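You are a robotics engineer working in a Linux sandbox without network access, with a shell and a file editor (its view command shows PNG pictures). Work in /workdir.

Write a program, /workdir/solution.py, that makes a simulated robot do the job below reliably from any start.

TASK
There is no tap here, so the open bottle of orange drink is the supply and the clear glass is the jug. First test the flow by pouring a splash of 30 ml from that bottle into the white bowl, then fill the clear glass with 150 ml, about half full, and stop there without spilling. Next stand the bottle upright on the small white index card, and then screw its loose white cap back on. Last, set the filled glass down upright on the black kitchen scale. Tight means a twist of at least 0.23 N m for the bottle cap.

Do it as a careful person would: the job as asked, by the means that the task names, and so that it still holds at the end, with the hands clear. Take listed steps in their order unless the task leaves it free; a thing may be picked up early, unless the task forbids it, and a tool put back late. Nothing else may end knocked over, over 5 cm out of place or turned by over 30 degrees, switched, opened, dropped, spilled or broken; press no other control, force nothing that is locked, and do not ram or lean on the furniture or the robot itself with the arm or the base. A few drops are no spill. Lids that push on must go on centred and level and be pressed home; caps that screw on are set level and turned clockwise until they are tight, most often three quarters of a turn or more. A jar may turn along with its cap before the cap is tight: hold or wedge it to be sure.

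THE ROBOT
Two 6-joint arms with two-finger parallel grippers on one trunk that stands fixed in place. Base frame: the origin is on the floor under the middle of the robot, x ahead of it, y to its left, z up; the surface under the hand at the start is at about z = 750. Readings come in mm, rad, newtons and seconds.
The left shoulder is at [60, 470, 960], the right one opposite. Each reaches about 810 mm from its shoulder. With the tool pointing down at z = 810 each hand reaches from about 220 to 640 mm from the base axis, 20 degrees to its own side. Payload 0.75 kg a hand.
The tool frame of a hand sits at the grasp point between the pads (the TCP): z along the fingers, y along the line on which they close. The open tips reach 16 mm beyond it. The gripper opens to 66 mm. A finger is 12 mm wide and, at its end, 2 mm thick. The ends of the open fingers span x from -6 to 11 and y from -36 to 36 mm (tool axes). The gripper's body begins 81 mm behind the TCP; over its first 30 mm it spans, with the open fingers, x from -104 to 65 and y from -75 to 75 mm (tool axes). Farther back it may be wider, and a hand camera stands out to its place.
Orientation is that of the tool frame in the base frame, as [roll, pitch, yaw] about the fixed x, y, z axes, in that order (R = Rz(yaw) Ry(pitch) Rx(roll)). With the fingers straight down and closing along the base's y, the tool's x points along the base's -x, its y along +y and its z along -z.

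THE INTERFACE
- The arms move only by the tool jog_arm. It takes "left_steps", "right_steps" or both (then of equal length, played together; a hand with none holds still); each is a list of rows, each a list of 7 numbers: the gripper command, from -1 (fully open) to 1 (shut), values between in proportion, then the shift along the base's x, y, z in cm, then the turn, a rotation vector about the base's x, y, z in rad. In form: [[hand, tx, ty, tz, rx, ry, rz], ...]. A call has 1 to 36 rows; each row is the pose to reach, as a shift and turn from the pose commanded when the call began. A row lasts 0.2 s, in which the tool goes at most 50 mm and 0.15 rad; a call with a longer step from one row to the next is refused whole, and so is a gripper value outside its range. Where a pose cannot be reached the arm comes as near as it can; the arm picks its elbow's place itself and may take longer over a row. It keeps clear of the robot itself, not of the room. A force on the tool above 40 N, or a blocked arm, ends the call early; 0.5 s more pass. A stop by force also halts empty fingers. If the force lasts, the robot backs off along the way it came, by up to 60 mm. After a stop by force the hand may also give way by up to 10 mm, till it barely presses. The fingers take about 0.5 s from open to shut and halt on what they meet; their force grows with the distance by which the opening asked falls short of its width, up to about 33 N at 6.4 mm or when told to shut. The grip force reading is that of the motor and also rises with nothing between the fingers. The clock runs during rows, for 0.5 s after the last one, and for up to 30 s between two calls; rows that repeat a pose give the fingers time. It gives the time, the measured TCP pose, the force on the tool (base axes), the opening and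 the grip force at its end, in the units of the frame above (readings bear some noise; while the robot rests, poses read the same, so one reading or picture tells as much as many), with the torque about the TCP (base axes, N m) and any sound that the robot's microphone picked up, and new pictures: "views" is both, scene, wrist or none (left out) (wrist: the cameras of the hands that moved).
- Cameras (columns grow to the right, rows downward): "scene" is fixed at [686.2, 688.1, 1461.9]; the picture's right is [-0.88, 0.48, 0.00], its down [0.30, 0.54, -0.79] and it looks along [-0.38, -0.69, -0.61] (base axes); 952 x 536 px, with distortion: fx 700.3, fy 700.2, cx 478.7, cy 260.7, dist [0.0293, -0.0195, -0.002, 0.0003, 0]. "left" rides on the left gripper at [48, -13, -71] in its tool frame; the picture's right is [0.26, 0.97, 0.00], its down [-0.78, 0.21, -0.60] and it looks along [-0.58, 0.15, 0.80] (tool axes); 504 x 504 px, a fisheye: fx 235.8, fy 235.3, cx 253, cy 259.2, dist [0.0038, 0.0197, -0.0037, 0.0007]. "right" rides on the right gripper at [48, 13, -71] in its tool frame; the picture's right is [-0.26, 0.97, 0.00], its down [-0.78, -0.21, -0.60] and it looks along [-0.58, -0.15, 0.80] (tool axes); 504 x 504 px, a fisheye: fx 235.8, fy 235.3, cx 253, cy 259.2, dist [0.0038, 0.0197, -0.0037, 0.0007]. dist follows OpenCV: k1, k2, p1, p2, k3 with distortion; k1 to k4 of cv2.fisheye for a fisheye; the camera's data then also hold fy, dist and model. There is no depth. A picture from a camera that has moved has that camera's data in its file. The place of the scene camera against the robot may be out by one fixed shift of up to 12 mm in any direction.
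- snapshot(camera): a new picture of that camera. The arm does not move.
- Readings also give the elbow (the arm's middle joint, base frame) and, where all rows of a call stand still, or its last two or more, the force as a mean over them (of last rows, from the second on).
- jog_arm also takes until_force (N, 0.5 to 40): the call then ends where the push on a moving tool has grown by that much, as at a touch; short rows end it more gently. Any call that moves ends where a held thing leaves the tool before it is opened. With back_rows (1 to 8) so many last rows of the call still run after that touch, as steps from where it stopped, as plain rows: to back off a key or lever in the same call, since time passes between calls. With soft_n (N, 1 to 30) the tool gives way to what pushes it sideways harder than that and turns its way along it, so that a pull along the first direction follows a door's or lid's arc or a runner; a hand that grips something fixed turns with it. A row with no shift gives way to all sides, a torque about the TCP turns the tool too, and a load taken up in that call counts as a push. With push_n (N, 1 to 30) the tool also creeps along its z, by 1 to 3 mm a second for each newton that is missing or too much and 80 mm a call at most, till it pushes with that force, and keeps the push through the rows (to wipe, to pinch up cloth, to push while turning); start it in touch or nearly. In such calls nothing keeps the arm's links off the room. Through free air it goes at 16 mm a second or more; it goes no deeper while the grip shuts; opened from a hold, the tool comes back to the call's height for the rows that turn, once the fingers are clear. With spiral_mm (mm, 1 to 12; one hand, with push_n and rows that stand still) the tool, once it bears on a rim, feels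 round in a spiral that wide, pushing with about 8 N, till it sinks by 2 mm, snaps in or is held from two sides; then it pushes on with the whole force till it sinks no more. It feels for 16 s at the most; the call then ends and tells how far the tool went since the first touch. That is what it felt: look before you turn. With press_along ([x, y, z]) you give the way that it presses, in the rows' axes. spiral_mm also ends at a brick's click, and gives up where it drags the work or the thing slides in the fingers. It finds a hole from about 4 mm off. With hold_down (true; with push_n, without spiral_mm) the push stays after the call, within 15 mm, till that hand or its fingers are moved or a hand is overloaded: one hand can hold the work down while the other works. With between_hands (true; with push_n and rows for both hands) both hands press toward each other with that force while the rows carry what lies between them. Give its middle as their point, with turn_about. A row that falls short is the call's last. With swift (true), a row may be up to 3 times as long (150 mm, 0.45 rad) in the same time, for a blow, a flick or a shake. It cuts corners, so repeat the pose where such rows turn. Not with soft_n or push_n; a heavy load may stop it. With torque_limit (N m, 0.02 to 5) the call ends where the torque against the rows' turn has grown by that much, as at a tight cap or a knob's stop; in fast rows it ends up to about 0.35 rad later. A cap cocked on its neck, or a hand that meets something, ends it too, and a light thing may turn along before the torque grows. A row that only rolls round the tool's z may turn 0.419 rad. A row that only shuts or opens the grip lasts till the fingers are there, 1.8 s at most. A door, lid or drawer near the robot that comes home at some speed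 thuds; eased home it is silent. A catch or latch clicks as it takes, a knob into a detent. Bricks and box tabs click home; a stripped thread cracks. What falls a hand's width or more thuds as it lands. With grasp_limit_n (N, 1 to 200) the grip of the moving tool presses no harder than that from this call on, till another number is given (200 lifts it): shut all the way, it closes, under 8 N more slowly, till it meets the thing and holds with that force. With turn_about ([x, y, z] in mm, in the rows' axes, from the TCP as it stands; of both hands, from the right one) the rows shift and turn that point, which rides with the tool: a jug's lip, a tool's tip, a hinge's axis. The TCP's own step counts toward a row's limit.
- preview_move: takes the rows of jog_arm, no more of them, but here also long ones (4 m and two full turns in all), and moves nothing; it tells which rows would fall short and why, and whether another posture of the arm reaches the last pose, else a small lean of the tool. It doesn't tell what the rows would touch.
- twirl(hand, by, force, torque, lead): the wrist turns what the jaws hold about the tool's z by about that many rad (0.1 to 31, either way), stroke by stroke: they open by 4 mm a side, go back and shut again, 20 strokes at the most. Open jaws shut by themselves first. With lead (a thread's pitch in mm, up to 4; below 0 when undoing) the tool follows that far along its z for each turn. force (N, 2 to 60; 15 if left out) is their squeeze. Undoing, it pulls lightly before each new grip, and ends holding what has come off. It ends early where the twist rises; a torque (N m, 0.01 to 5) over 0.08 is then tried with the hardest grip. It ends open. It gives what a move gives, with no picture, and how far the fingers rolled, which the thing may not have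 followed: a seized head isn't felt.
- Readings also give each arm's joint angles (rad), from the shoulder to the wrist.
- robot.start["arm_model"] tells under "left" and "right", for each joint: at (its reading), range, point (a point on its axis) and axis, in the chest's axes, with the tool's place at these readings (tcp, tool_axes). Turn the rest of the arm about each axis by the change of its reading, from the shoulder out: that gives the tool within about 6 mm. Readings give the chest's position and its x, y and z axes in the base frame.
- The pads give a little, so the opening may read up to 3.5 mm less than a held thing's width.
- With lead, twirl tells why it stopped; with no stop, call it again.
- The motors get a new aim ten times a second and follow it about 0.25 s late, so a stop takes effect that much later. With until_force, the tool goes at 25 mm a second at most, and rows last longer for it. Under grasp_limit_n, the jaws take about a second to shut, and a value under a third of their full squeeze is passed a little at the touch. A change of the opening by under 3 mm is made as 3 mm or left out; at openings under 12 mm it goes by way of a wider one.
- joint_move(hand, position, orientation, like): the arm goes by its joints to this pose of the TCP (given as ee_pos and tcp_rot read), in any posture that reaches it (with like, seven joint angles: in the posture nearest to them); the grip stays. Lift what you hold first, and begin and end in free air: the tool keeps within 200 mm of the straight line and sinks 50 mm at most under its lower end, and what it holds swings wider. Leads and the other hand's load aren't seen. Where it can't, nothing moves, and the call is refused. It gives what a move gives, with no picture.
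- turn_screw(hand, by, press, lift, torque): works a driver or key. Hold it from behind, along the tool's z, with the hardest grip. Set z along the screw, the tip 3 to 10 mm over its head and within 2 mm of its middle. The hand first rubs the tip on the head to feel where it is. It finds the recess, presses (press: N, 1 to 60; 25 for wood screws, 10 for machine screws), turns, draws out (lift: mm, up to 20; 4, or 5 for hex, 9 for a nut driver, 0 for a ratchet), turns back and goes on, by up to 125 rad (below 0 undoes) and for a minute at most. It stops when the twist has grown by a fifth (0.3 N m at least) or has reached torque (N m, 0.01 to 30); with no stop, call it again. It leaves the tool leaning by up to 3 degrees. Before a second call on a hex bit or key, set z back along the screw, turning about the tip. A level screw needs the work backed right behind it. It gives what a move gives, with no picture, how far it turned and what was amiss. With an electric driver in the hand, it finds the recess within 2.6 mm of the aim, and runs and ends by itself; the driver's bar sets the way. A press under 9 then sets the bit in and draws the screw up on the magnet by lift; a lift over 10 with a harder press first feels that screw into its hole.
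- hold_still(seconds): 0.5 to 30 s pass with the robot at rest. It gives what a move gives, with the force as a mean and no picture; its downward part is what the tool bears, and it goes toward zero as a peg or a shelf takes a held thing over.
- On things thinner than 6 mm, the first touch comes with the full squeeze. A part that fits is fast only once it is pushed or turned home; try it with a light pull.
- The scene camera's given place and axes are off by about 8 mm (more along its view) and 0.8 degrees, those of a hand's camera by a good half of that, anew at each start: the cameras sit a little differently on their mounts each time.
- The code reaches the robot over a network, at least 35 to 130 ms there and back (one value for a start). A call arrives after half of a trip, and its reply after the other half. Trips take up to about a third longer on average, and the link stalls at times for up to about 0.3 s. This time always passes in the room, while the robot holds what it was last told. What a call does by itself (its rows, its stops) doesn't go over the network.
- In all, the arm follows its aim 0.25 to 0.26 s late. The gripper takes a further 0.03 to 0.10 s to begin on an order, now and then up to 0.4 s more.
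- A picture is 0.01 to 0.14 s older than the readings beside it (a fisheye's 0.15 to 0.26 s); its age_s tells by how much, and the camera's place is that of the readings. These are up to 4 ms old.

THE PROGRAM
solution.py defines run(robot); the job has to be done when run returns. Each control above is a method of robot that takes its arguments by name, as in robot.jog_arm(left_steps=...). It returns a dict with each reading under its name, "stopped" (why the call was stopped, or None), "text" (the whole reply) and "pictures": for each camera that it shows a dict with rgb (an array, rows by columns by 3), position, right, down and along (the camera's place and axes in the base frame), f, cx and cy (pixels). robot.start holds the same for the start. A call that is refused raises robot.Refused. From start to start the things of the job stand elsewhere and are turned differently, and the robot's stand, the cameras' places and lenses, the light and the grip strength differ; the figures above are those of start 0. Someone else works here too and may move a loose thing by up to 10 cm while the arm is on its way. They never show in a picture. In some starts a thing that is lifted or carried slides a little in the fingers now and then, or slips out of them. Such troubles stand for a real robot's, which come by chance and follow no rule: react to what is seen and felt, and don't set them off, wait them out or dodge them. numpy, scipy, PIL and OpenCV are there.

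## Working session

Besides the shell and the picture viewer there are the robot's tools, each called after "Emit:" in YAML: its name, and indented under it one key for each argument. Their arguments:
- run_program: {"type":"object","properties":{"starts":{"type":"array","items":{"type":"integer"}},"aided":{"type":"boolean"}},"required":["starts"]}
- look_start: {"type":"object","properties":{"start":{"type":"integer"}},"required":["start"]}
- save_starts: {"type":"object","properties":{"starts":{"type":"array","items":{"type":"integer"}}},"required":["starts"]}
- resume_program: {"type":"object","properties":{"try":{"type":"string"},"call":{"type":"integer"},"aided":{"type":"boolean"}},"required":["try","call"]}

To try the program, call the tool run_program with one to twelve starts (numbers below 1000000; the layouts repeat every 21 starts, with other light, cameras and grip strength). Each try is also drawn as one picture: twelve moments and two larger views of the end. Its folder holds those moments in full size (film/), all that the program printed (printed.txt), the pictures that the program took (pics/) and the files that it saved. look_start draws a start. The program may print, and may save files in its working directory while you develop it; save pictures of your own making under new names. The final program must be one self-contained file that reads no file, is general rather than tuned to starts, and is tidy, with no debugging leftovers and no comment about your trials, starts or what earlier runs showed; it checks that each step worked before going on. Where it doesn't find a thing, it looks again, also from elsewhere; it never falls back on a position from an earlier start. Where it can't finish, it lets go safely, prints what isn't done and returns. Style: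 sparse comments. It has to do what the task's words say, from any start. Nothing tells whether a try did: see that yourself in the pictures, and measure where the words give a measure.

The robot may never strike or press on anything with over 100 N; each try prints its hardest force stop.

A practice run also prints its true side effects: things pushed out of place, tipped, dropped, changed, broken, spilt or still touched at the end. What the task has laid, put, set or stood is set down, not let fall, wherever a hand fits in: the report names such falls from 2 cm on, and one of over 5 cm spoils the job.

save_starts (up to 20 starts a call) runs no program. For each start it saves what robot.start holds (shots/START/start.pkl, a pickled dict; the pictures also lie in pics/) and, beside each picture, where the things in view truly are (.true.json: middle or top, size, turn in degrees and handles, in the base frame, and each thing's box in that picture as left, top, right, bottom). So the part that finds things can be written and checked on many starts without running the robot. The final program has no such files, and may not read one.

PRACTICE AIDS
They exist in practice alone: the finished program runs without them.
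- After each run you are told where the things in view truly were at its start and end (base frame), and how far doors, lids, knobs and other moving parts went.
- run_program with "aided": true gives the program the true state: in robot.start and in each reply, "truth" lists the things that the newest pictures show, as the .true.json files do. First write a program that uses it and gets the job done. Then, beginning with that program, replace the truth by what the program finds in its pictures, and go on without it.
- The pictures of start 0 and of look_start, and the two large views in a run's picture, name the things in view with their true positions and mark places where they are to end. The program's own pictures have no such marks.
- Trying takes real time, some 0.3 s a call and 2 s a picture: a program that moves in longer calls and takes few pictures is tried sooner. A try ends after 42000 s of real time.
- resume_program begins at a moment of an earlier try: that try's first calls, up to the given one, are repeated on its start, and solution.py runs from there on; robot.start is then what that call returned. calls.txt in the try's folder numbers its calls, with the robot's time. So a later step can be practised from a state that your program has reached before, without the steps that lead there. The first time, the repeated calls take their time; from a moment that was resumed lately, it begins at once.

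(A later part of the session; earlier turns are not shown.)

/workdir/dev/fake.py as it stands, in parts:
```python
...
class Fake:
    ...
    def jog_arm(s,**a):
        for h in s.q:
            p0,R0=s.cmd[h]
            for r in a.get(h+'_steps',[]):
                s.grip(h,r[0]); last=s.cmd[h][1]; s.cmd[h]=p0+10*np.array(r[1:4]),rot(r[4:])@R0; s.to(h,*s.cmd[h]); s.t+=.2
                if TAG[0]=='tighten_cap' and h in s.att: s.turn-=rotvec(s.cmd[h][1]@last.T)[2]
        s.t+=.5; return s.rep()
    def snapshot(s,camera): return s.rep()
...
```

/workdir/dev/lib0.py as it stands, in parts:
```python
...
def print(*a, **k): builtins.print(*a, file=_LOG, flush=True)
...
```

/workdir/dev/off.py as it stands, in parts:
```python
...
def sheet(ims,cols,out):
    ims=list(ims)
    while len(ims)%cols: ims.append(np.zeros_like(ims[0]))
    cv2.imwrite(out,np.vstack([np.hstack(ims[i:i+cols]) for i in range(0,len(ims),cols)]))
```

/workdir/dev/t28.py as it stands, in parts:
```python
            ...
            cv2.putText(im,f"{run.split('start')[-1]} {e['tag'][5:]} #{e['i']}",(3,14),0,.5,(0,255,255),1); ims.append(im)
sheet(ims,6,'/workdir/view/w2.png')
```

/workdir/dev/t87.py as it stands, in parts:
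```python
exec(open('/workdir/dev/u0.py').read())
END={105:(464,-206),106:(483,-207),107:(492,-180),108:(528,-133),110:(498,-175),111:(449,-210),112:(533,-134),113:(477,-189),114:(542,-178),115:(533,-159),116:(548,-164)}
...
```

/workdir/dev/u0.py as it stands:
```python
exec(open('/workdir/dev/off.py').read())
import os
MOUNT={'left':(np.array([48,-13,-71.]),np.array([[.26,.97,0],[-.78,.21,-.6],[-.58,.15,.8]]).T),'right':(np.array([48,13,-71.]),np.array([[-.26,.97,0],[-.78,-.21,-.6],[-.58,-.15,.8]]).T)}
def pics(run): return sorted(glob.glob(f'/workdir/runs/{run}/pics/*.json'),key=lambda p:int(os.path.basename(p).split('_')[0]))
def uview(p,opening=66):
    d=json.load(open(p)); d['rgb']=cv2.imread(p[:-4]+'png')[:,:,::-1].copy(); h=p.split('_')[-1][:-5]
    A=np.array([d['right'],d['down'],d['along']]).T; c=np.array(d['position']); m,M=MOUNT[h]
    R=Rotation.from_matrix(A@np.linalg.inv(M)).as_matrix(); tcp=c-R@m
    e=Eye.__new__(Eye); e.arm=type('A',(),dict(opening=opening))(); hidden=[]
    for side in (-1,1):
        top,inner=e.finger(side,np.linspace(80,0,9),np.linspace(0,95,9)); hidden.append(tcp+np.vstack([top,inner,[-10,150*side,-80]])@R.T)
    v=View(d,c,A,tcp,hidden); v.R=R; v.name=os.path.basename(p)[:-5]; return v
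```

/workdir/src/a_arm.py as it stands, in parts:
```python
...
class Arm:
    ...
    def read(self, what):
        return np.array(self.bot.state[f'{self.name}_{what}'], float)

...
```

View /workdir/runs/029_start109/film.png

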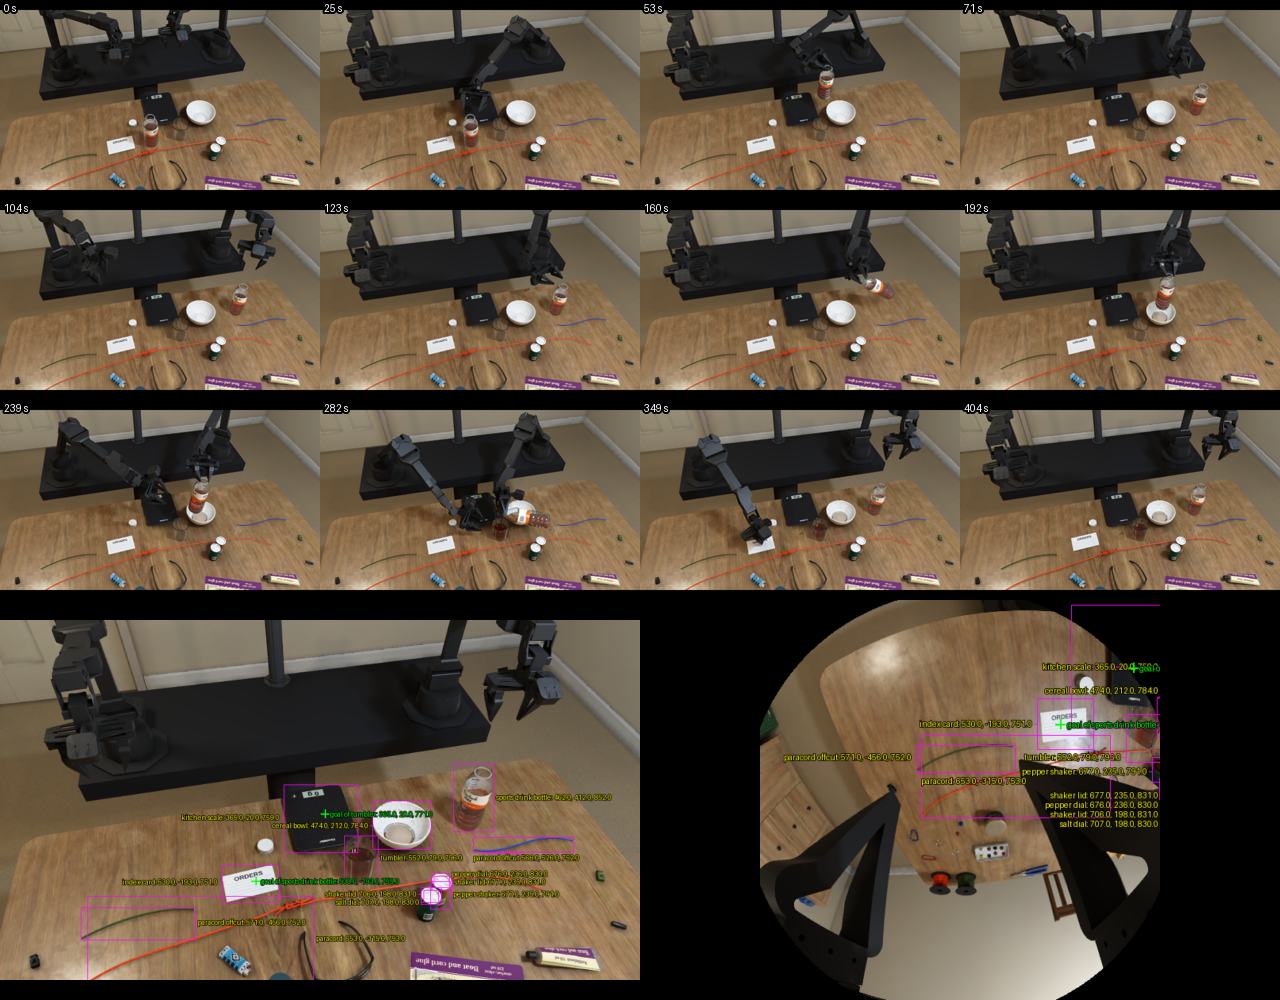

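```bash
cd /workdir; sed -n 25,60p runs/029_start109/calls.txt; cat runs/029_start109/printed.txt; ls runs/029_start109/pics | head -40 | tr '\n' ' '; cat dev/off.py | head -60
```

```text
25 41.8 s joint_move
26 45.1 s jog_arm
27 46.7 s jog_arm
28 49.1 s jog_arm
29 52.7 s jog_arm
30 53.7 s jog_arm
31 53.8 s snapshot
32 54.1 s snapshot
33 57.9 s jog_arm
34 62.8 s jog_arm
35 63.6 s joint_move
36 64.6 s jog_arm
37 66.3 s jog_arm
38 67.1 s joint_move
39 68.5 s jog_arm
40 71.2 s jog_arm
41 71.3 s snapshot
42 76.3 s jog_arm
43 76.4 s snapshot
44 80.9 s jog_arm
45 88.6 s jog_arm
46 89.8 s jog_arm
47 89.9 s snapshot
48 94.7 s jog_arm
49 94.8 s snapshot
50 99.1 s jog_arm
51 99.2 s snapshot
52 104.1 s jog_arm
53 104.2 s snapshot
54 110.5 s jog_arm
55 116.9 s jog_arm
56 119.0 s jog_arm
57 119.1 s snapshot
58 122.1 s jog_arm
59 123.1 s jog_arm
60 123.2 s snapshot
Looking for the bottle, as the left hand lost what it held.
The bowl holds about 33 ml.
Gripping anew, as the bottle has slid.
The glass holds about 147 ml.
Stopped, as the right hand cannot reach [428.0, 379.0, 945.0]. Not done: stand the bottle on the card; screw the cap on; set the glass on the scale
000_left.json 000_left.png 000_right.json 000_right.png 000_scene.json 000_scene.png 006_left.json 006_left.png 010_left.json 010_left.png 014_left.json 014_left.png 019_left.json 019_left.png 023_left.json 023_left.png 025_left.json 025_left.png 038_left.json 038_left.png 039_left.json 039_left.png 051_right.json 051_right.png 054_right.json 054_right.png 059_left.json 059_left.png 062_left.json 062_left.png 064_left.json 064_left.png 067_left.json 067_left.png 073_left.json 073_left.png 077_left.json 077_left.png 079_left.json 079_left.png import sys,pickle,json,glob,numpy as np,cv2
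sys.path.insert(0,'/workdir/dev')
exec('\n\n'.join(open(f).read() for f in sorted(glob.glob('/workdir/src/*.py'))))
NAMES = dict(bottle='sports drink bottle', cap='bottle cap', card='index card', bowl='cereal bowl', glass='tumbler', scale='kitchen scale')
class Fake:
    Refused=KeyError
    def __init__(s,n): s.start=pickle.load(open(f'/workdir/shots/{n}/start.pkl','rb'))
def layout(n):
    out={}
    for m in (n,(n+21)%42):
      for f in glob.glob(f'/workdir/shots/{m}/pics/*.true.json'):
        for t in json.load(open(f))['things']:
            for k,v in NAMES.items():
                if t['name']==v and t['centre'][0]<720: out.setdefault(k,np.array(t['centre']+[np.radians(t['yaw'])]))
    return out
def calls(run):
    out=[]
    with open(f'/workdir/runs/{run}/calls.pkl','rb') as f:
        for _ in range(100000):
            try: out.append(pickle.load(f))
            except Exception: break
    return out
def decoded(p): return {**p,'rgb':cv2.imdecode(p['rgb'],1)}
SH=dict(bottle=BOTTLE,bowl=BOWL,glass=GLASS,cap=CAP,card=CARD,scale=SCALE)
np.set_printoptions(linewidth=200,suppress=True,precision=2)
def views(run):
    """yields (entry, eye, view, bot) for every hand picture of a run"""
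    f=Fake.__new__(Fake); n=int(run.split('start')[-1]); import os
    f.start=pickle.load(open(f'/workdir/runs/{run}/start.pkl' if os.path.exists(f'/workdir/runs/{run}/start.pkl') else f'/workdir/shots/{n}/start.pkl','rb'))
    b=Bot(f); eyes={a.name:Eye(a) for a in (b.left,b.right)}
    for i,e in enumerate(calls(run)):
        b.state.update(e); e['i']=i
        for h,p in e['pictures'].items():
            if h in eyes: yield e,eyes[h],eyes[h].view(decoded(p)),b
def tr(e,n):
    t=e['truth'].get(NAMES['bottle' if n=='neck' else n]); return None if t is None else np.array(t['centre'],float)
def posedpts(v,shape,s):
    T=Rotation.align_vectors([s.up],[UP])[0].as_matrix(); yaw=np.arctan2(*(s.place-v.centre)[1::-1]) if shape.yaws is None else s.yaw
    return np.vstack([s.place+e.points@(T@rot_z(yaw)).T for e in shape.outline(span(s.place,v.centre))])
def crop(v,P,text='',size=300,margin=1.5,Q=None):
    uv=v.project(P); c=(uv.min(0)+uv.max(0))/2; h=max(np.ptp(uv,axis=0).max()/2*margin,25); k=size/2/h
    im=v.lens['rgb'][:,:,::-1].copy(); im[v.clear==0]//=2
    im=cv2.warpAffine(im,np.array([[k,0,size/2-k*c[0]],[0,k,size/2-k*c[1]]]),(size,size),flags=cv2.INTER_CUBIC)
    for p in uv: cv2.circle(im,tuple(((p-c)*k+size/2).round().astype(int)),1,(0,255,0),-1)
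    for p in ([] if Q is None else v.project(Q)): cv2.circle(im,tuple(((p-c)*k+size/2).round().astype(int)),1,(255,0,255),-1)
    cv2.putText(im,text,(3,14),0,.45,(0,255,255),1); return im
def sheet(ims,cols,out):
    ims=list(ims)
    while len(ims)%cols: ims.append(np.zeros_like(ims[0]))
    cv2.imwrite(out,np.vstack([np.hstack(ims[i:i+cols]) for i in range(0,len(ims),cols)]))
```

```bash
cd /workdir; cat > dev/t90.py <<'EOF'
import cv2,glob,sys,numpy as np
ims=[]
for run in sorted(glob.glob('/workdir/runs/'+sys.argv[1])):
    im=cv2.imread(run+'/film.png')[600:1000,:640]
    c=im[120:340,180:480]
    c=cv2.resize(c,None,fx=1.6,fy=1.6,interpolation=cv2.INTER_CUBIC)
    cv2.putText(c,run.split('start')[-1],(3,18),0,.7,(0,255,255),2); ims.append(c)
while len(ims)%3: ims.append(ims[0]*0)
cv2.imwrite('/workdir/view/ends.png',np.vstack([np.hstack(ims[i:i+3]) for i in range(0,len(ims),3)]))
EOF
python3 dev/t90.py '029_*'
```

```text
(no output)
```

View /workdir/view/ends.png

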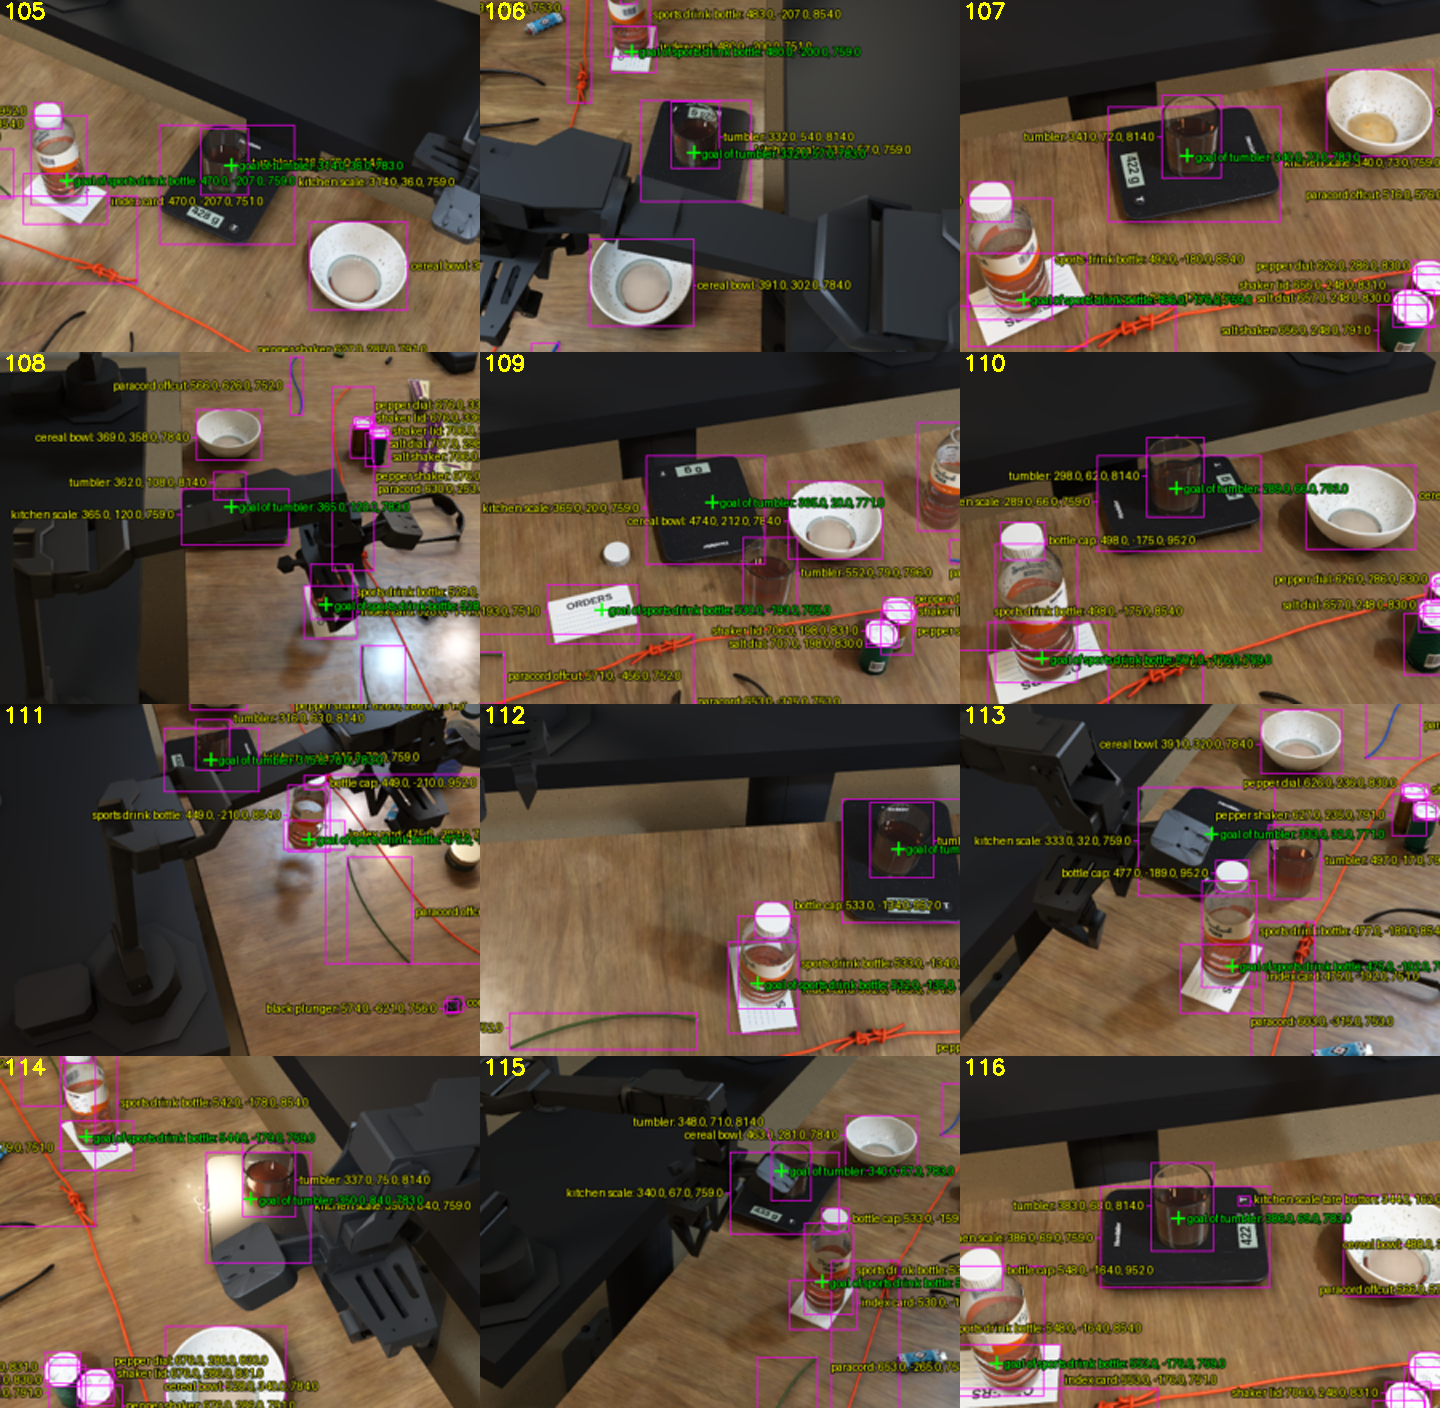

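```bash
cd /workdir; cat > dev/t91.py <<'EOF'
exec(open('/workdir/dev/u0.py').read())
ims=[]
for run in sorted(glob.glob('/workdir/runs/'+sys.argv[1])):
    run=run.split('/')[-1]
    if 'Done.' not in open(f'/workdir/runs/{run}/printed.txt').read(): continue
    p=[p for p in pics(run) if 'left' in p][-1]
    im=cv2.imread(p[:-4]+'png')
    cv2.putText(im,run.split('start')[-1],(3,18),0,.7,(0,255,255),2); ims.append(im)
sheet(ims,4,'/workdir/view/w2.png')
EOF
python3 dev/t91.py '029_*'
```

```text
(no output)
```

View /workdir/view/w2.png

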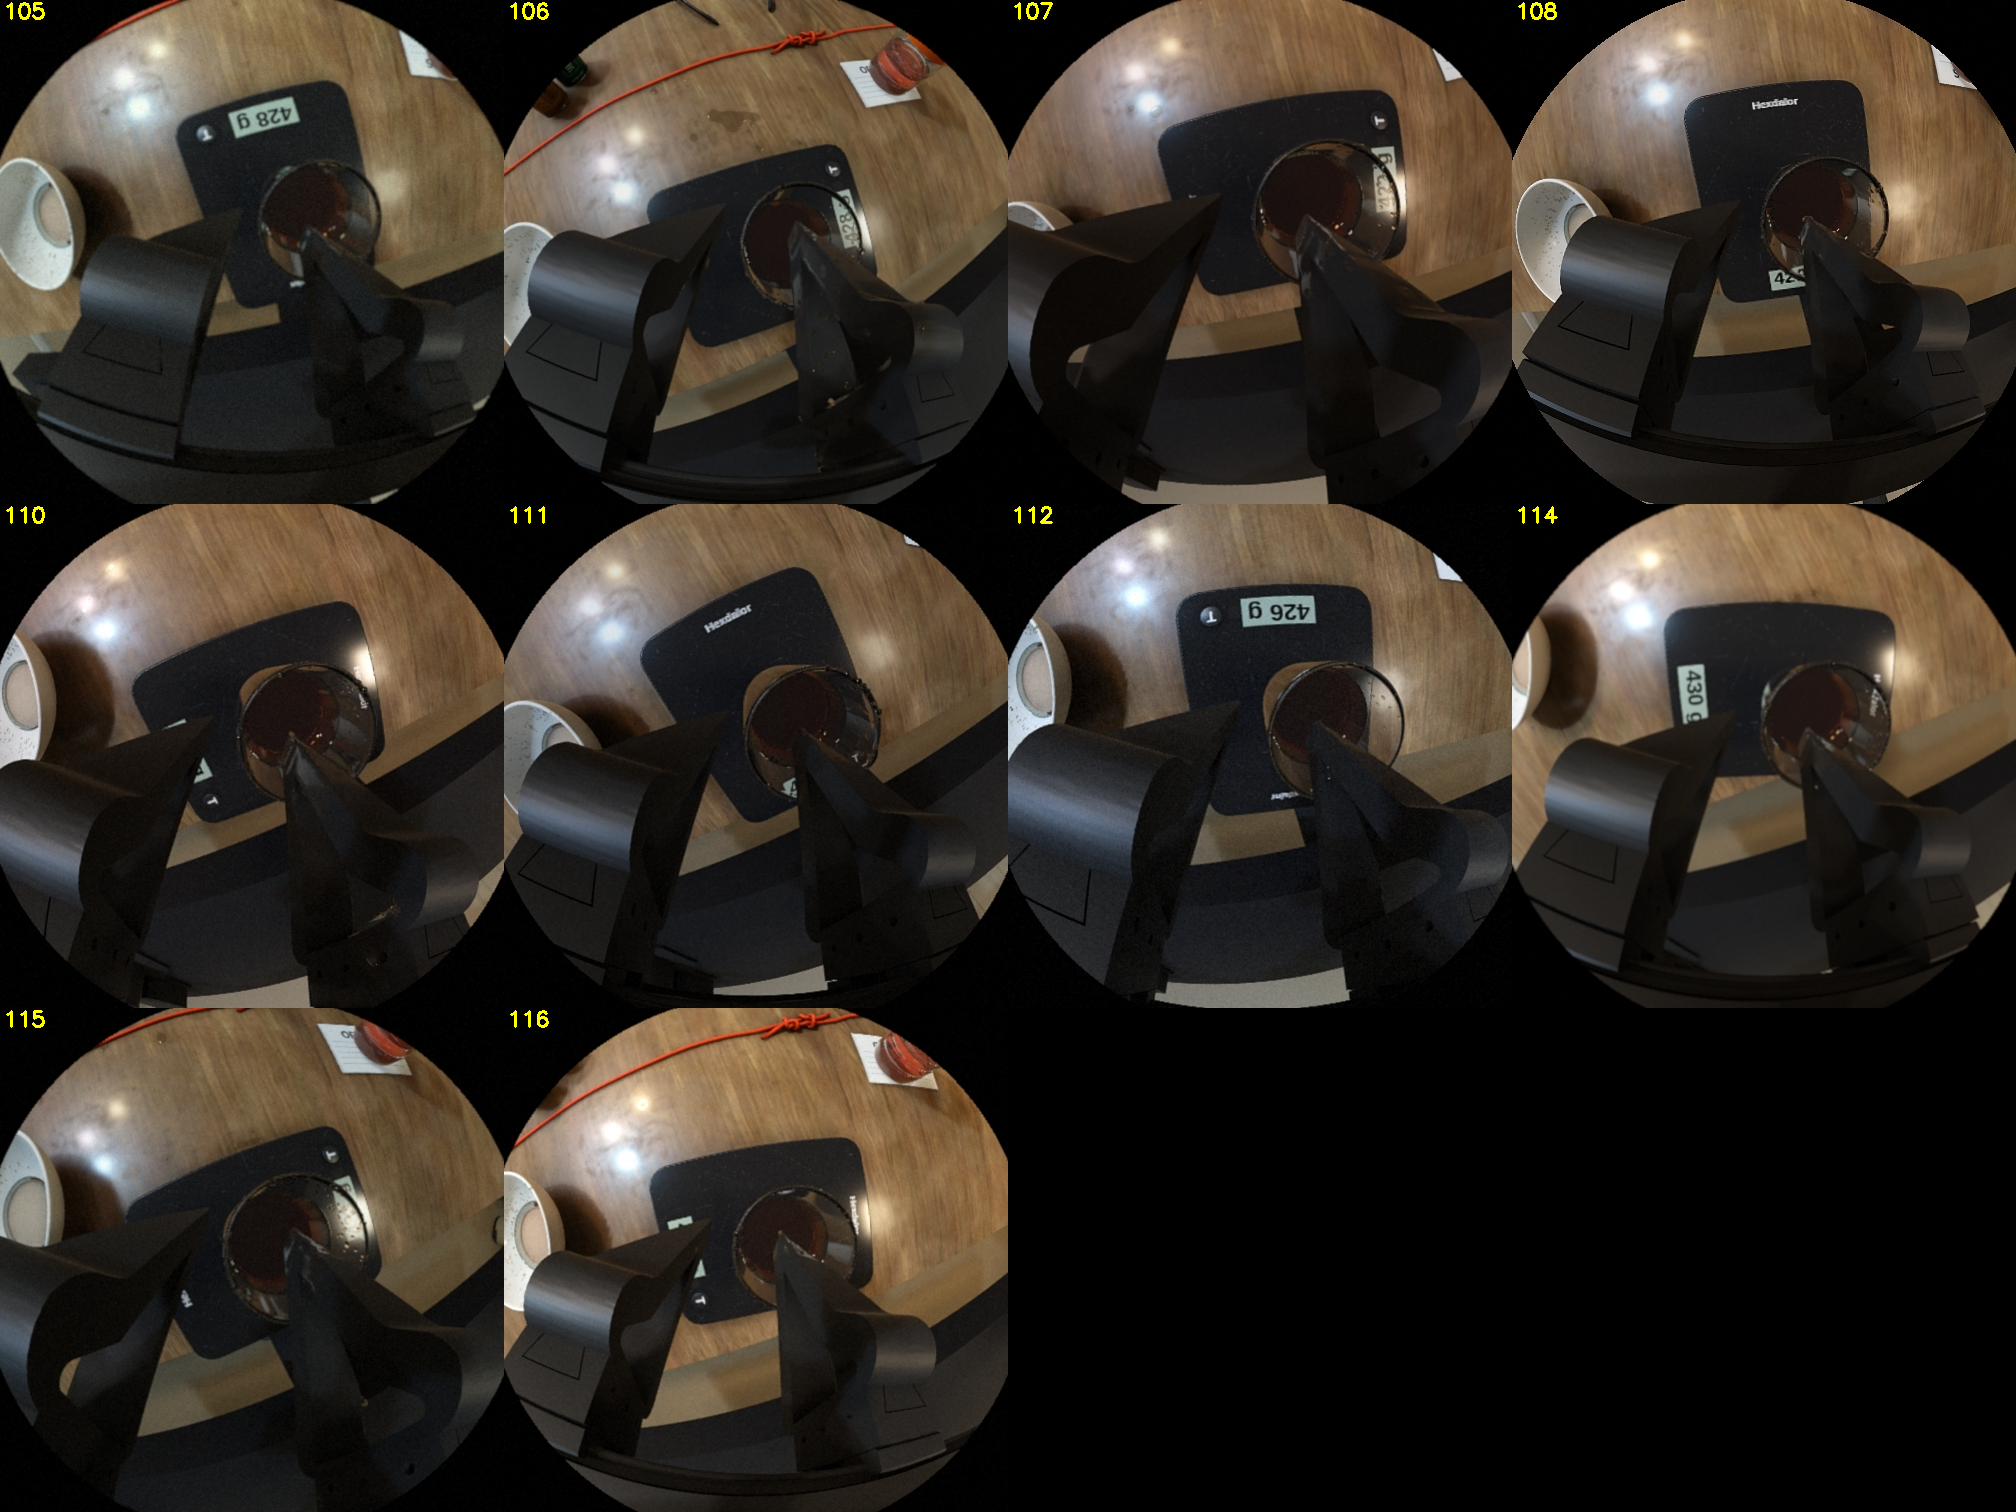

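```bash
cd /workdir; cp solution.py old/sol29_check.py; cmp solution.py old/sol29.py; cat > solution.py <<'EOF'
def run(robot):
    s = robot.start
    print(s.get('text', '')[:1500])
    print({k: s[k] for k in s if 'left_' in k or k in ('t', 'stopped')})
    r = robot.snapshot(camera='left')
    for t in (r.get('truth') or []) if isinstance(r.get('truth'), list) else [r.get('truth')]:
        if 'bottle' in str(t): print(str(t)[:900])
EOF
```

```text
(no output)
```

Emit:
resume_program:
  try: "029_start109"
  call: 33
  aided: true

```text
start 109: the program ran to its end; ended at 58 s after 1 calls; force stops 2, the hardest at 40 N; side effects: orange drink is still touched; picture: runs/030_start109/film.png
truly, at the start (base frame, mm): sports drink bottle middle [561.0, -68.0, 852.0], turned 3.0 degrees; cereal bowl middle [474.0, 212.0, 784.0], turned -2.0 degrees; tumbler middle [552.0, 79.0, 796.0], turned -87.0 degrees; index card middle [545.0, -216.0, 751.0], turned 93.0 degrees; kitchen scale middle [365.0, 20.0, 759.0], turned -90.0 degrees; bottle cap middle [430.0, -140.0, 757.0], turned -90.0 degrees; kitchen scale tare button middle [279.0, -35.0, 769.0], slid to -0.0 (shut 0.0, open 2.0)
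truly, at the end (base frame, mm): sports drink bottle middle [431.0, 298.0, 977.0], turned 18.0 degrees; cereal bowl middle [474.0, 212.0, 784.0], turned -2.0 degrees; tumbler middle [552.0, 79.0, 796.0], turned -87.0 degrees; index card middle [545.0, -216.0, 751.0], turned 93.0 degrees; kitchen scale middle [365.0, 20.0, 759.0], turned -90.0 degrees; shaker lid middle [677.0, 235.0, 831.0], turned -52.0 degrees; pepper dial middle [676.0, 236.0, 830.0], turned to 90.0 degrees (shut 0.0, open 90.0); paracord offcut middle [571.0, -456.0, 752.0]; shaker lid middle [706.0, 198.0, 831.0], turned -70.0 degrees; salt dial middle [707.0, 198.0, 830.0], turned to 0.0 degrees (shut 0.0, open 90.0); pepper shaker middle [677.0, 235.0, 791.0], turned -52.0 degrees; paracord middle [630.0, 153.0, 753.0]; paracord offcut middle [566.0, 526.0, 752.0]; salt shaker middle [706.0, 198.0, 791.0], turned -70.0 degrees; paracord middle [653.0, -315.0, 753.0]
truly, parts that move: kitchen scale tare button slides from 0 (shut) to 2 (open) mm: -0 at the start, -0 to -0 on the way, -0 at the end; pepper dial turns from 0 (shut) to 90 (open) degrees: 90 at the start, 90 to 90 on the way, 90 at the end; salt dial turns from 0 (shut) to 90 (open) degrees: 0 at the start, 0 to 0 on the way, 0 at the end; left sunglasses arm turns from 0 (shut) to 82 (open) degrees: -0 at the start, -0 to -0 on the way, -0 at the end; right sunglasses arm turns from 0 (shut) to 90 (open) degrees: 0 at the start, 0 to 0 on the way, 0 at the end; spark wheel turns from 0 (shut) to 360 (open) degrees: 0 at the start, 0 to 0 on the way, 0 at the end
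t: 57.9
left_ee_pos: [427.0, 288.2, 1074.6]
left_tcp_rot: [-3.053, -1.461, -0.241]
left_ft_force: [10.2, -13.7, -6.7]
left_wrist_torque: [-0.03, -0.19, 0.38]
left_grip_width: 35.0
left_grip_force: 21.4
left_joint angles: [0.728, -0.258, 0.0, 2.428, -2.182, 0.724, -0.759]
left_elbow: [46.2, 483.0, 1264.9]
right_ee_pos: [450.0, -430.0, 1104.3]
right_tcp_rot: [3.14, 0.04, -3.042]
right_ft_force: [-0.7, 0.2, -0.5]
right_wrist_torque: [-0.02, -0.04, -0.04]
right_grip_width: 65.9
right_grip_force: 0.1
right_joint angles: [0.101, 0.098, 0.0, 1.3, 0.002, 1.703, 0.002]
right_elbow: [148.0, -461.0, 1253.0]
left joints allow a turn about the tool's z of: [2.269, -3.665]
chest position: [0.0, 0.0, 960.1]
chest axes: [[1.0, 0.0, -0.0001], [0.0, 1.0, 0.0], [0.0001, 0.0, 1.0]]
stops so far: 2, the hardest at 40 N
{'stopped': None, 't': 57.9, 'left_ee_pos': [427.0, 288.2, 1074.6], 'left_tcp_rot': [-3.053, -1.461, -0.241], 'left_ft_force': [10.2, -13.7, -6.7], 'left_wrist_torque': [-0.03, -0.19, 0.38], 'left_grip_width': 35.0, 'left_grip_force': 21.4, 'left_joint angles': [0.728, -0.258, 0.0, 2.428, -2.182, 0.724, -0.759], 'left_elbow': [46.2, 483.0, 1264.9]}
{'name': 'sports drink bottle', 'centre': [431.0, 298.0, 977.0], 'size': [71.0, 71.0, 204.0], 'yaw': 18.0, 'tilt': 5, 'foot_top_z': [871.0, 1083.0]}
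```

```bash
cd /workdir; cp old/sol29.py solution.py; for r in runs/028_*; do echo == $r; cat $r/printed.txt | cut -c1-260 | head -40; done; grep -l "grasp_limit" dev/*.py; tail -60 runs/028_start0/solution.py
```

```text
== runs/028_start0
== runs/028_start12
ended by exception
== runs/028_start19
ended by exception
== runs/028_start2
ended by exception
== runs/028_start20
ended by exception
dev/f11.py
dev/f9.py
def _ltw(self):
    t = _tw(self); TW.append(f"{self.turned:.2f}:{t:.2f}({-self.left.read('wrist_torque')[2]:.2f})"); return t
Job.twist = _ltw
def _ltc(self, pose, stroke):
    TW.clear(); r = _tc(self, pose, stroke)
    log('STROKE', r, 'of', stroke, *TW, 'left', self.left.opening, 'F', self.right.read('ft_force'), told('bottle', 'cap')); return r
Job.turn_cap = _ltc
_send = Arm.send
def _lsend(self, aims, **o):
    r = _send(self, aims, **o)
    if r and 'would meet' in r: log('SHORT', TAG[0], r)
    return r
Arm.send = _lsend
_ti = Trouble.__init__
def _lti(self, *a): log('TROUBLE', type(self).__name__, TAG[0], *a); _ti(self, *a)
Trouble.__init__ = _lti
JOB = []; NCALL = []
_c2 = Bot.call
def _c3(self, control, **a): NCALL.append(0); return _c2(self, control, **a)
Bot.call = _c3
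_si = Spout.__init__
def _lsi(self, *a): _si(self, *a); JOB[0].sp = self
Spout.__init__ = _lsi
def _gauged(cls):
    f = cls.__call__
    def g(self):
        old = TAG[0]; TAG[0] = 'G' + cls.__name__[0]; v = f(self); TAG[0] = old; sp = JOB[0].sp; t = TRUTH.get(NAMES['bottle'], {})
        log('  gauge', cls.__name__[0], len(NCALL) - 1, sp.arm.bot.state['t'], 'ml', float(v), 'tilt', np.degrees(sp.tilt), t.get('tilt'), 'g', sp.arm.opening, 'wall', round(time.time() - T0)); return v
    cls.__call__ = g
_gauged(BowlGauge); _gauged(GlassGauge)
def steps(robot, before=None):
    j = Job(robot); JOB[:] = [j]
    for (name, step), watch in zip(j.steps(), (['bottle'], ['bottle', 'card'], ['bottle', 'cap'], ['glass'])):
        WATCH[:] = watch; step(); log('DID', name, j.bot.state['t'], told(*NAMES))
        if 'card' in name: log('STOOD spot', j.spot_on_card() - j.place['card'], 'to_left', j.to_left)
    return j
# how much squeeze does the tilted bottle need, for several grips
VARS = [(4, .06), (8, .35), (-3, .06), (6, .6), (-11, .06), (13, .06)]
def go(robot):
    j = Job(robot); JOB[:] = [j]; arm = j.left
    j.right.park(); j.survey([BOTTLE, BOWL, GLASS], [j.left, j.right])
    k = int(robot.start['left_ee_pos'][0] * 10) % 6
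    for depth, pitch in [(9, .06)] + (VARS[k:] + VARS[:k])[:5]:
        p, R, up = j.approach(arm, BOTTLE, lambda place: j.side_on(arm, place, 1.5, depth, .5, pitch), [(100, 80), (45, 5), (0, 0)])
        arm.line(p, R, within=2); w = arm.set_opening(0)
        hold = j.hold = Hold(j.eyes[arm], BOTTLE, j.place['bottle'], up)
        arm.held_width, arm.load = 30, 4.4
        arm.pick_up(42); arm.hoist(j.CARRY, lambda p: j.gap(p, 36, 'glass', 'bowl')); hold.inspect()
        sp = Spout(hold, BOWL, np.array([430., 190, 818])); arm.line(*sp.pose(0, sp.BESIDE), step=22, turn=.06, within=8)
        w0 = arm.opening; sp.sweep(1.15, sp.BESIDE); arm.send([arm.aim] * 2)
        t0 = TRUTH[NAMES['bottle']]['tilt']; rows = []; g0 = float(arm.read('grip_force'))
        for limit in range(int(min(g0, 27)), 5, -1):
            arm.send([arm.aim + [0, 0, 0, 0, 0, .012], arm.aim], grasp_limit_n=limit)
            lev = t0 - TRUTH[NAMES['bottle']]['tilt']
            rows.append(f"{limit}:{float(arm.read('grip_force')):.0f},{arm.opening - w0:+.1f},{lev:.0f}")
            if lev > 2.5 or arm.opening - w0 > 1.0: break
        log('VAR', depth, pitch, 'point', hold.point, 'w', w, w0, 'g', g0, 'tilt', t0, *rows[-7:])
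        arm.send([arm.aim] * 2, grasp_limit_n=200)
        sp.straighten(); j.put_back()
def run(robot): watched(go, robot, 40)
```

```bash
cd /workdir; cat dev/log.py; cat dev/build.py; cat dev/f9.py | head -60
```

```text
def _wrap(cls, name):
    f = getattr(cls, name)
    def g(self, *a, **k):
        old = TAG[0]; TAG[0] = name
        try: return f(self, *a, **k)
        finally: TAG[0] = old
    setattr(cls, name, g)
for _n in ('survey', 'take_bottle', 'hoist_bottle', 'put_back', 'stand_bottle', 'onto_card', 'take_cap', 'hold_bottle', 'seat_cap', 'tighten_cap', 'take_glass', 'onto_scale', 'weigh_glass', 'pour', 'hands_off', 'cap_bottle', 'watch_glass', 'overlook_glass', 'draw_card'):
    if hasattr(Job, _n): _wrap(Job, _n)
_find = View.find
def _lfind(self, shape, near, radius):
    s = _find(self, shape, near, radius)
    log('  find', TAG[0], shape.name, *(['none'] if s is None else [s.score, s.level, 'up', np.degrees(s.up[:2]), 'd', span(s.level, near)]))
    return s
View.find = _lfind
_held = View.held
def _lheld(self, shape, place, up, lean, *a):
    s = _held(self, shape, place, up, lean, *a); R = self.R
    log('  held', TAG[0], shape.name, s.score, 'at', R.T @ (s.place - self.tcp), 'axis', np.degrees(R.T @ s.up))
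    return s
View.held = _lheld
_view = Eye.view
def _lview(self, picture):
    v = _view(self, picture); v.R = self.arm.R; return v
Eye.view = _lview
for _n in ('set_opening', 'lower', 'stretch', 'hoist', 'pick_up'):
    def _mk(name, f):
        def g(self, *a, **k):
            r = f(self, *a, **k); show(self, f'{name}{[round(float(x)) for x in a if isinstance(x, (int, float))]} {r if name == "lower" else ""}', *WATCH); return r
        return g
    setattr(Arm, _n, _mk(_n, getattr(Arm, _n)))
WATCH = ['bottle']

_on = Job.over_neck
def _lon(self, R):
    z = _on(self, R); log('  ring-cap', z - self.hold.place, 'true', true('bottle') + [0, 0, 77.5] - true('cap')); return z
Job.over_neck = _lon
_lw = Arm.lower
def _llw(self, *a):
    r = _lw(self, *a)
    if TAG[0] == 'seat_cap': log('  LANDED')
    return r
Arm.lower = _llw
_rx = Arm.relax
def _lrx(self):
    _rx(self)
    if TAG[0] == 'seat_cap':
        R = self.R; F = np.array([np.cross(R[:, 1], UP), R[:, 1]]); log('  relaxed z', JOB[0].hold.place[2], 'true', F @ (true('bottle') - true('cap')), told('cap', 'bottle'))
Arm.relax = _lrx
_dc = Job.draw_card
def _ldc(self):
    a, ya = true('card'), TRUTH[NAMES['card']]['yaw']; far = span(self.place['card'], self.left.shoulder); _dc(self)
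    log('DRAW far', far, 'true', span(a, self.left.shoulder), '->', span(true('card'), self.left.shoulder), 'moved', true('card') - a, 'yaw', TRUTH[NAMES['card']]['yaw'] - ya)
Job.draw_card = _ldc
_oc = Job.on_card
def _loc(self):
    s = _oc(self); log('  on_card', s, self.place['bottle'] - self.place['card'], 'true', true('bottle') - true('card')); return s
Job.on_card = _loc
_tc = Job.turn_cap; _tw = Job.twist; TW = []
def _ltw(self):
    t = _tw(self); TW.append(f"{self.turned:.2f}:{t:.2f}({-self.left.read('wrist_torque')[2]:.2f})"); return t
Job.twist = _ltw
def _ltc(self, pose, stroke):
    TW.clear(); r = _tc(self, pose, stroke)
    log('STROKE', r, 'of', stroke, *TW, 'left', self.left.opening, 'F', self.right.read('ft_force'), told('bottle', 'cap')); return r
Job.turn_cap = _ltc
_send = Arm.send
def _lsend(self, aims, **o):
    r = _send(self, aims, **o)
    if r and 'would meet' in r: log('SHORT', TAG[0], r)
    return r
Arm.send = _lsend
_ti = Trouble.__init__
def _lti(self, *a): log('TROUBLE', type(self).__name__, TAG[0], *a); _ti(self, *a)
Trouble.__init__ = _lti
JOB = []; NCALL = []
_c2 = Bot.call
def _c3(self, control, **a): NCALL.append(0); return _c2(self, control, **a)
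Bot.call = _c3
_si = Spout.__init__
def _lsi(self, *a): _si(self, *a); JOB[0].sp = self
Spout.__init__ = _lsi
def _gauged(cls):
    f = cls.__call__
    def g(self):
        old = TAG[0]; TAG[0] = 'G' + cls.__name__[0]; v = f(self); TAG[0] = old; sp = JOB[0].sp; t = TRUTH.get(NAMES['bottle'], {})
        log('  gauge', cls.__name__[0], len(NCALL) - 1, sp.arm.bot.state['t'], 'ml', float(v), 'tilt', np.degrees(sp.tilt), t.get('tilt'), 'g', sp.arm.opening, 'wall', round(time.time() - T0)); return v
    cls.__call__ = g
_gauged(BowlGauge); _gauged(GlassGauge)
def steps(robot, before=None):
    j = Job(robot); JOB[:] = [j]
    for (name, step), watch in zip(j.steps(), (['bottle'], ['bottle', 'card'], ['bottle', 'cap'], ['glass'])):
        WATCH[:] = watch; step(); log('DID', name, j.bot.state['t'], told(*NAMES))
        if 'card' in name: log('STOOD spot', j.spot_on_card() - j.place['card'], 'to_left', j.to_left)
    return j
import sys,glob
parts=sorted(glob.glob('/workdir/src/*.py'))
s='\n\n'.join(open(f).read() for f in parts)
if len(sys.argv)>1: s+=open('/workdir/dev/harness.py').read()+''.join(open(f).read() for f in sys.argv[1:])
compile(s,'solution.py','exec'); open('/workdir/solution.py','w').write(s); print(len(s.split('\n')),'lines')
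# least grip that holds the tilted bottle, for several grasps (right hand, foot just above the table)
import random
def go(robot):
    j = Job(robot); JOB[:] = [j]; arm = j.right
    j.survey([BOTTLE, BOWL, GLASS], [j.left, j.right]); j.left.park()
    j.survey([CARD], [j.right, j.left]); j.place['card'] = np.array([440., -230, 752]); j.spot_on_card = lambda: j.place['card']
    j.carry(arm, j.take_bottle, j.onto_card)
    V = [(9, .06), (5, .06), (1, .06), (-4, .06), (12, .06), (5, .4), (-12, .06), (-22, .06)]; random.seed(int(robot.start['left_ee_pos'][1] * 10)); head = V[:6]; random.shuffle(head)
    for depth, pitch in head + V[6:]:
        TAG[0] = 'grasp'
        rise = 1.5 + .3 * (9 - depth) if pitch < .1 else 1.5
        def pose(place):
            R = tool(arm.bearing(place) - .6, pitch, np.pi); return UP * rise - 9 * R[:, 2] * np.cos(pitch), R
        p, R, up = j.approach(arm, BOTTLE, pose, [(100, 80), (45, 5), (0, 0)])
        p = p + (9 - depth) * at(R[:, 2], 0)
        arm.line(p, R, step=6, within=1.5); arm.set_opening(0, grasp_limit_n=200); g0 = arm.opening
        hold = j.hold = Hold(j.eyes[arm], BOTTLE, j.place['bottle'], up); arm.load = 4.4; origin = arm.p, arm.R
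        arm.line(arm.p + UP * 25, step=6); hold.inspect(); R0 = arm.R; mouth = hold.place + 17 * UP; ahead = at(R0[:, 2], 0); ahead /= np.linalg.norm(ahead)
        log('GRASP', depth, pitch, 'g', g0, arm.opening, 'N', float(arm.read('grip_force')), 'point', hold.point, told('bottle')); shot(arm.bot, 'right', 'seat')
        z0 = mouth[2] - (true('bottle')[2] + 102)
        def q(t, gap):
            Rt = rot(-ahead * t) @ R0
            return arm.inverse(at(mouth, z0 + 750 + gap + 204 * np.cos(t) + 35.5 * np.sin(t)) - Rt @ (hold.point + 17 * hold.axis), Rt)
        TAG[0] = 'tilt'; arm.follow([q(1.1 * u, 25) for u in ease(22)])
        def state():
            t = TRUTH[NAMES['bottle']]; a = np.radians(t['tilt']); return t['tilt'], t['centre'][2] - 102 * np.cos(a) - 35.5 * np.sin(a) - 750
        shot(arm.bot, 'scene', 'tilted'); t0, foot = state(); g1 = arm.opening; out = []
        for n in range(max(int(arm.read('grip_force')), 12), 7, -1):
            if n > 24 and n % 3: continue
            arm.send([arm.aim] * 2, grasp_limit_n=n); shot(arm.bot, 'scene', 'limit') if 0 else None
            t, f = state(); out.append(f"{n}:{float(arm.read('grip_force')):.0f}/{arm.opening}/{t - t0}")
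            if t0 - t >= 4 or abs(arm.opening - g1) > .9: break
        arm.send([arm.aim] * 2, grasp_limit_n=200)
        log('CRIT', depth, pitch, 'point', hold.point, 'tilt', t0, 'foot', foot, 'g', g1, 'N', n, *out[-6:])
        TAG[0] = 'back'; lag = np.radians(t0 - state()[0])
        arm.follow([q(1.1 - (1.1 - lag) * u, 25) for u in ease(22)])
        if arm.opening < 20: log('LOST', told('bottle'))
        else: arm.lower(origin[0][2] - 25)
        arm.release(50); arm.set_opening(66); arm.line(arm.p - ahead * 70 + UP * 30)
        log('AFTER', told('bottle'))
        if TRUTH[NAMES['bottle']]['tilt'] > 20: return
        j.place['bottle'] = true('bottle') + UP * 85
def run(robot): watched(go, robot, 25)
```

```bash
cd /workdir; cat dev/harness.py | head -70; cat > solution.py <<'EOF'
import numpy as np
from scipy.spatial.transform import Rotation
def run(robot):
    s = robot.start
    R = Rotation.from_euler('xyz', s['left_tcp_rot']).as_matrix(); z = R[:, 2]
    print('z', z, 'x', R[:, 0])
    for i in range(24):
        r = robot.jog_arm(left_steps=[[1, 0, 0, 0, *(z * 0.055)]])
        t = [t for t in r['truth'] if t['name'] == 'sports drink bottle']
        Rn = Rotation.from_euler('xyz', r['left_tcp_rot']).as_matrix()
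        c = Rn.T @ (np.array(t[0]['centre']) - r['left_ee_pos']) if t else None
        print(i, r['t'], 'hand', round(np.degrees(np.arccos(Rn[2, 0])), 1), 'bottle', t and t[0]['tilt'], 'c', None if c is None else c.round(0), 'g', r['left_grip_width'], r['left_grip_force'], r['stopped'])
        if r['stopped']: break
EOF
```

```text
# ---- dev harness
import builtins, pickle, signal, time, traceback
_LOG = open('log.txt', 'w'); CALLS = []; TRUTH = {}; T0 = time.time(); TAG = ['']
def log(*a): builtins.print(*[np.round(x, 1) if isinstance(x, np.ndarray) else round(x, 2) if isinstance(x, float) else x for x in a], file=_LOG, flush=True)
def _truth(r):
    for t in r.get('truth') or []:
        if t['centre'][0] < 720 or t['name'] not in ('sports drink bottle', 'bottle cap'): TRUTH[t['name']] = t
_call = Bot.call
def _logged(self, control, **a):
    r = _call(self, control, **a); _truth(r)
    e = {k: v for k, v in self.state.items() if k not in ('pictures', 'text', 'arm_model', 'truth')}
    e.update(control=control, wall=time.time() - T0, tag=TAG[0], truth={k: dict(v) for k, v in TRUTH.items()}, aim={x.name: x.aim.copy() for x in (self.left, self.right)},
             args={k: v for k, v in a.items() if 'steps' not in k}, stopped=r.get('stopped'),
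             pictures={c: {k: (cv2.imencode('.png', v)[1] if k == 'rgb' else v) for k, v in p.items()} for c, p in (r.get('pictures') or {}).items()})
    pickle.dump(e, _DUMP); _DUMP.flush()
    if r.get('stopped'): log('STOP', self.state['t'], TAG[0], r['stopped'][:110])
    return r
_DUMP = open('calls.pkl', 'wb'); Bot.call = _logged
NAMES = dict(bottle='sports drink bottle', cap='bottle cap', card='index card', bowl='cereal bowl', glass='tumbler', scale='kitchen scale')
def true(n): return np.array(TRUTH[NAMES[n]]['centre'], float)
def told(*ns): return ' '.join(f"{n}{[int(v) for v in t['centre']]}y{t['yaw']:.0f}t{t.get('tilt')}".replace(' ', '') for n in ns for t in [TRUTH.get(NAMES[n])] if t)
def show(arm, tag, *ns): log(tag, arm.bot.state['t'], arm.name[0], arm.p, 'F', np.round(arm.read('ft_force')).astype(int).tolist(), 'Tz', float(arm.read('wrist_torque') @ arm.R[:, 2]), 'g', arm.opening, told(*ns))
def shot(bot, cam, tag): TAG[0] = tag; r = bot.call('snapshot', camera=cam); TAG[0] = ''; return r
class Watchdog(BaseException): pass
def _alarm(*a): raise Watchdog()
def watched(fn, robot, minutes):
    pickle.dump({k: v for k, v in robot.start.items()}, open('start.pkl', 'wb'))
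    signal.signal(signal.SIGALRM, _alarm); signal.alarm(int(minutes * 60)); _truth(robot.start)
    try: fn(robot)
    except BaseException: log(traceback.format_exc()[-900:]); builtins.print('ended by exception')
    log('real minutes', (time.time() - T0) / 60)
```

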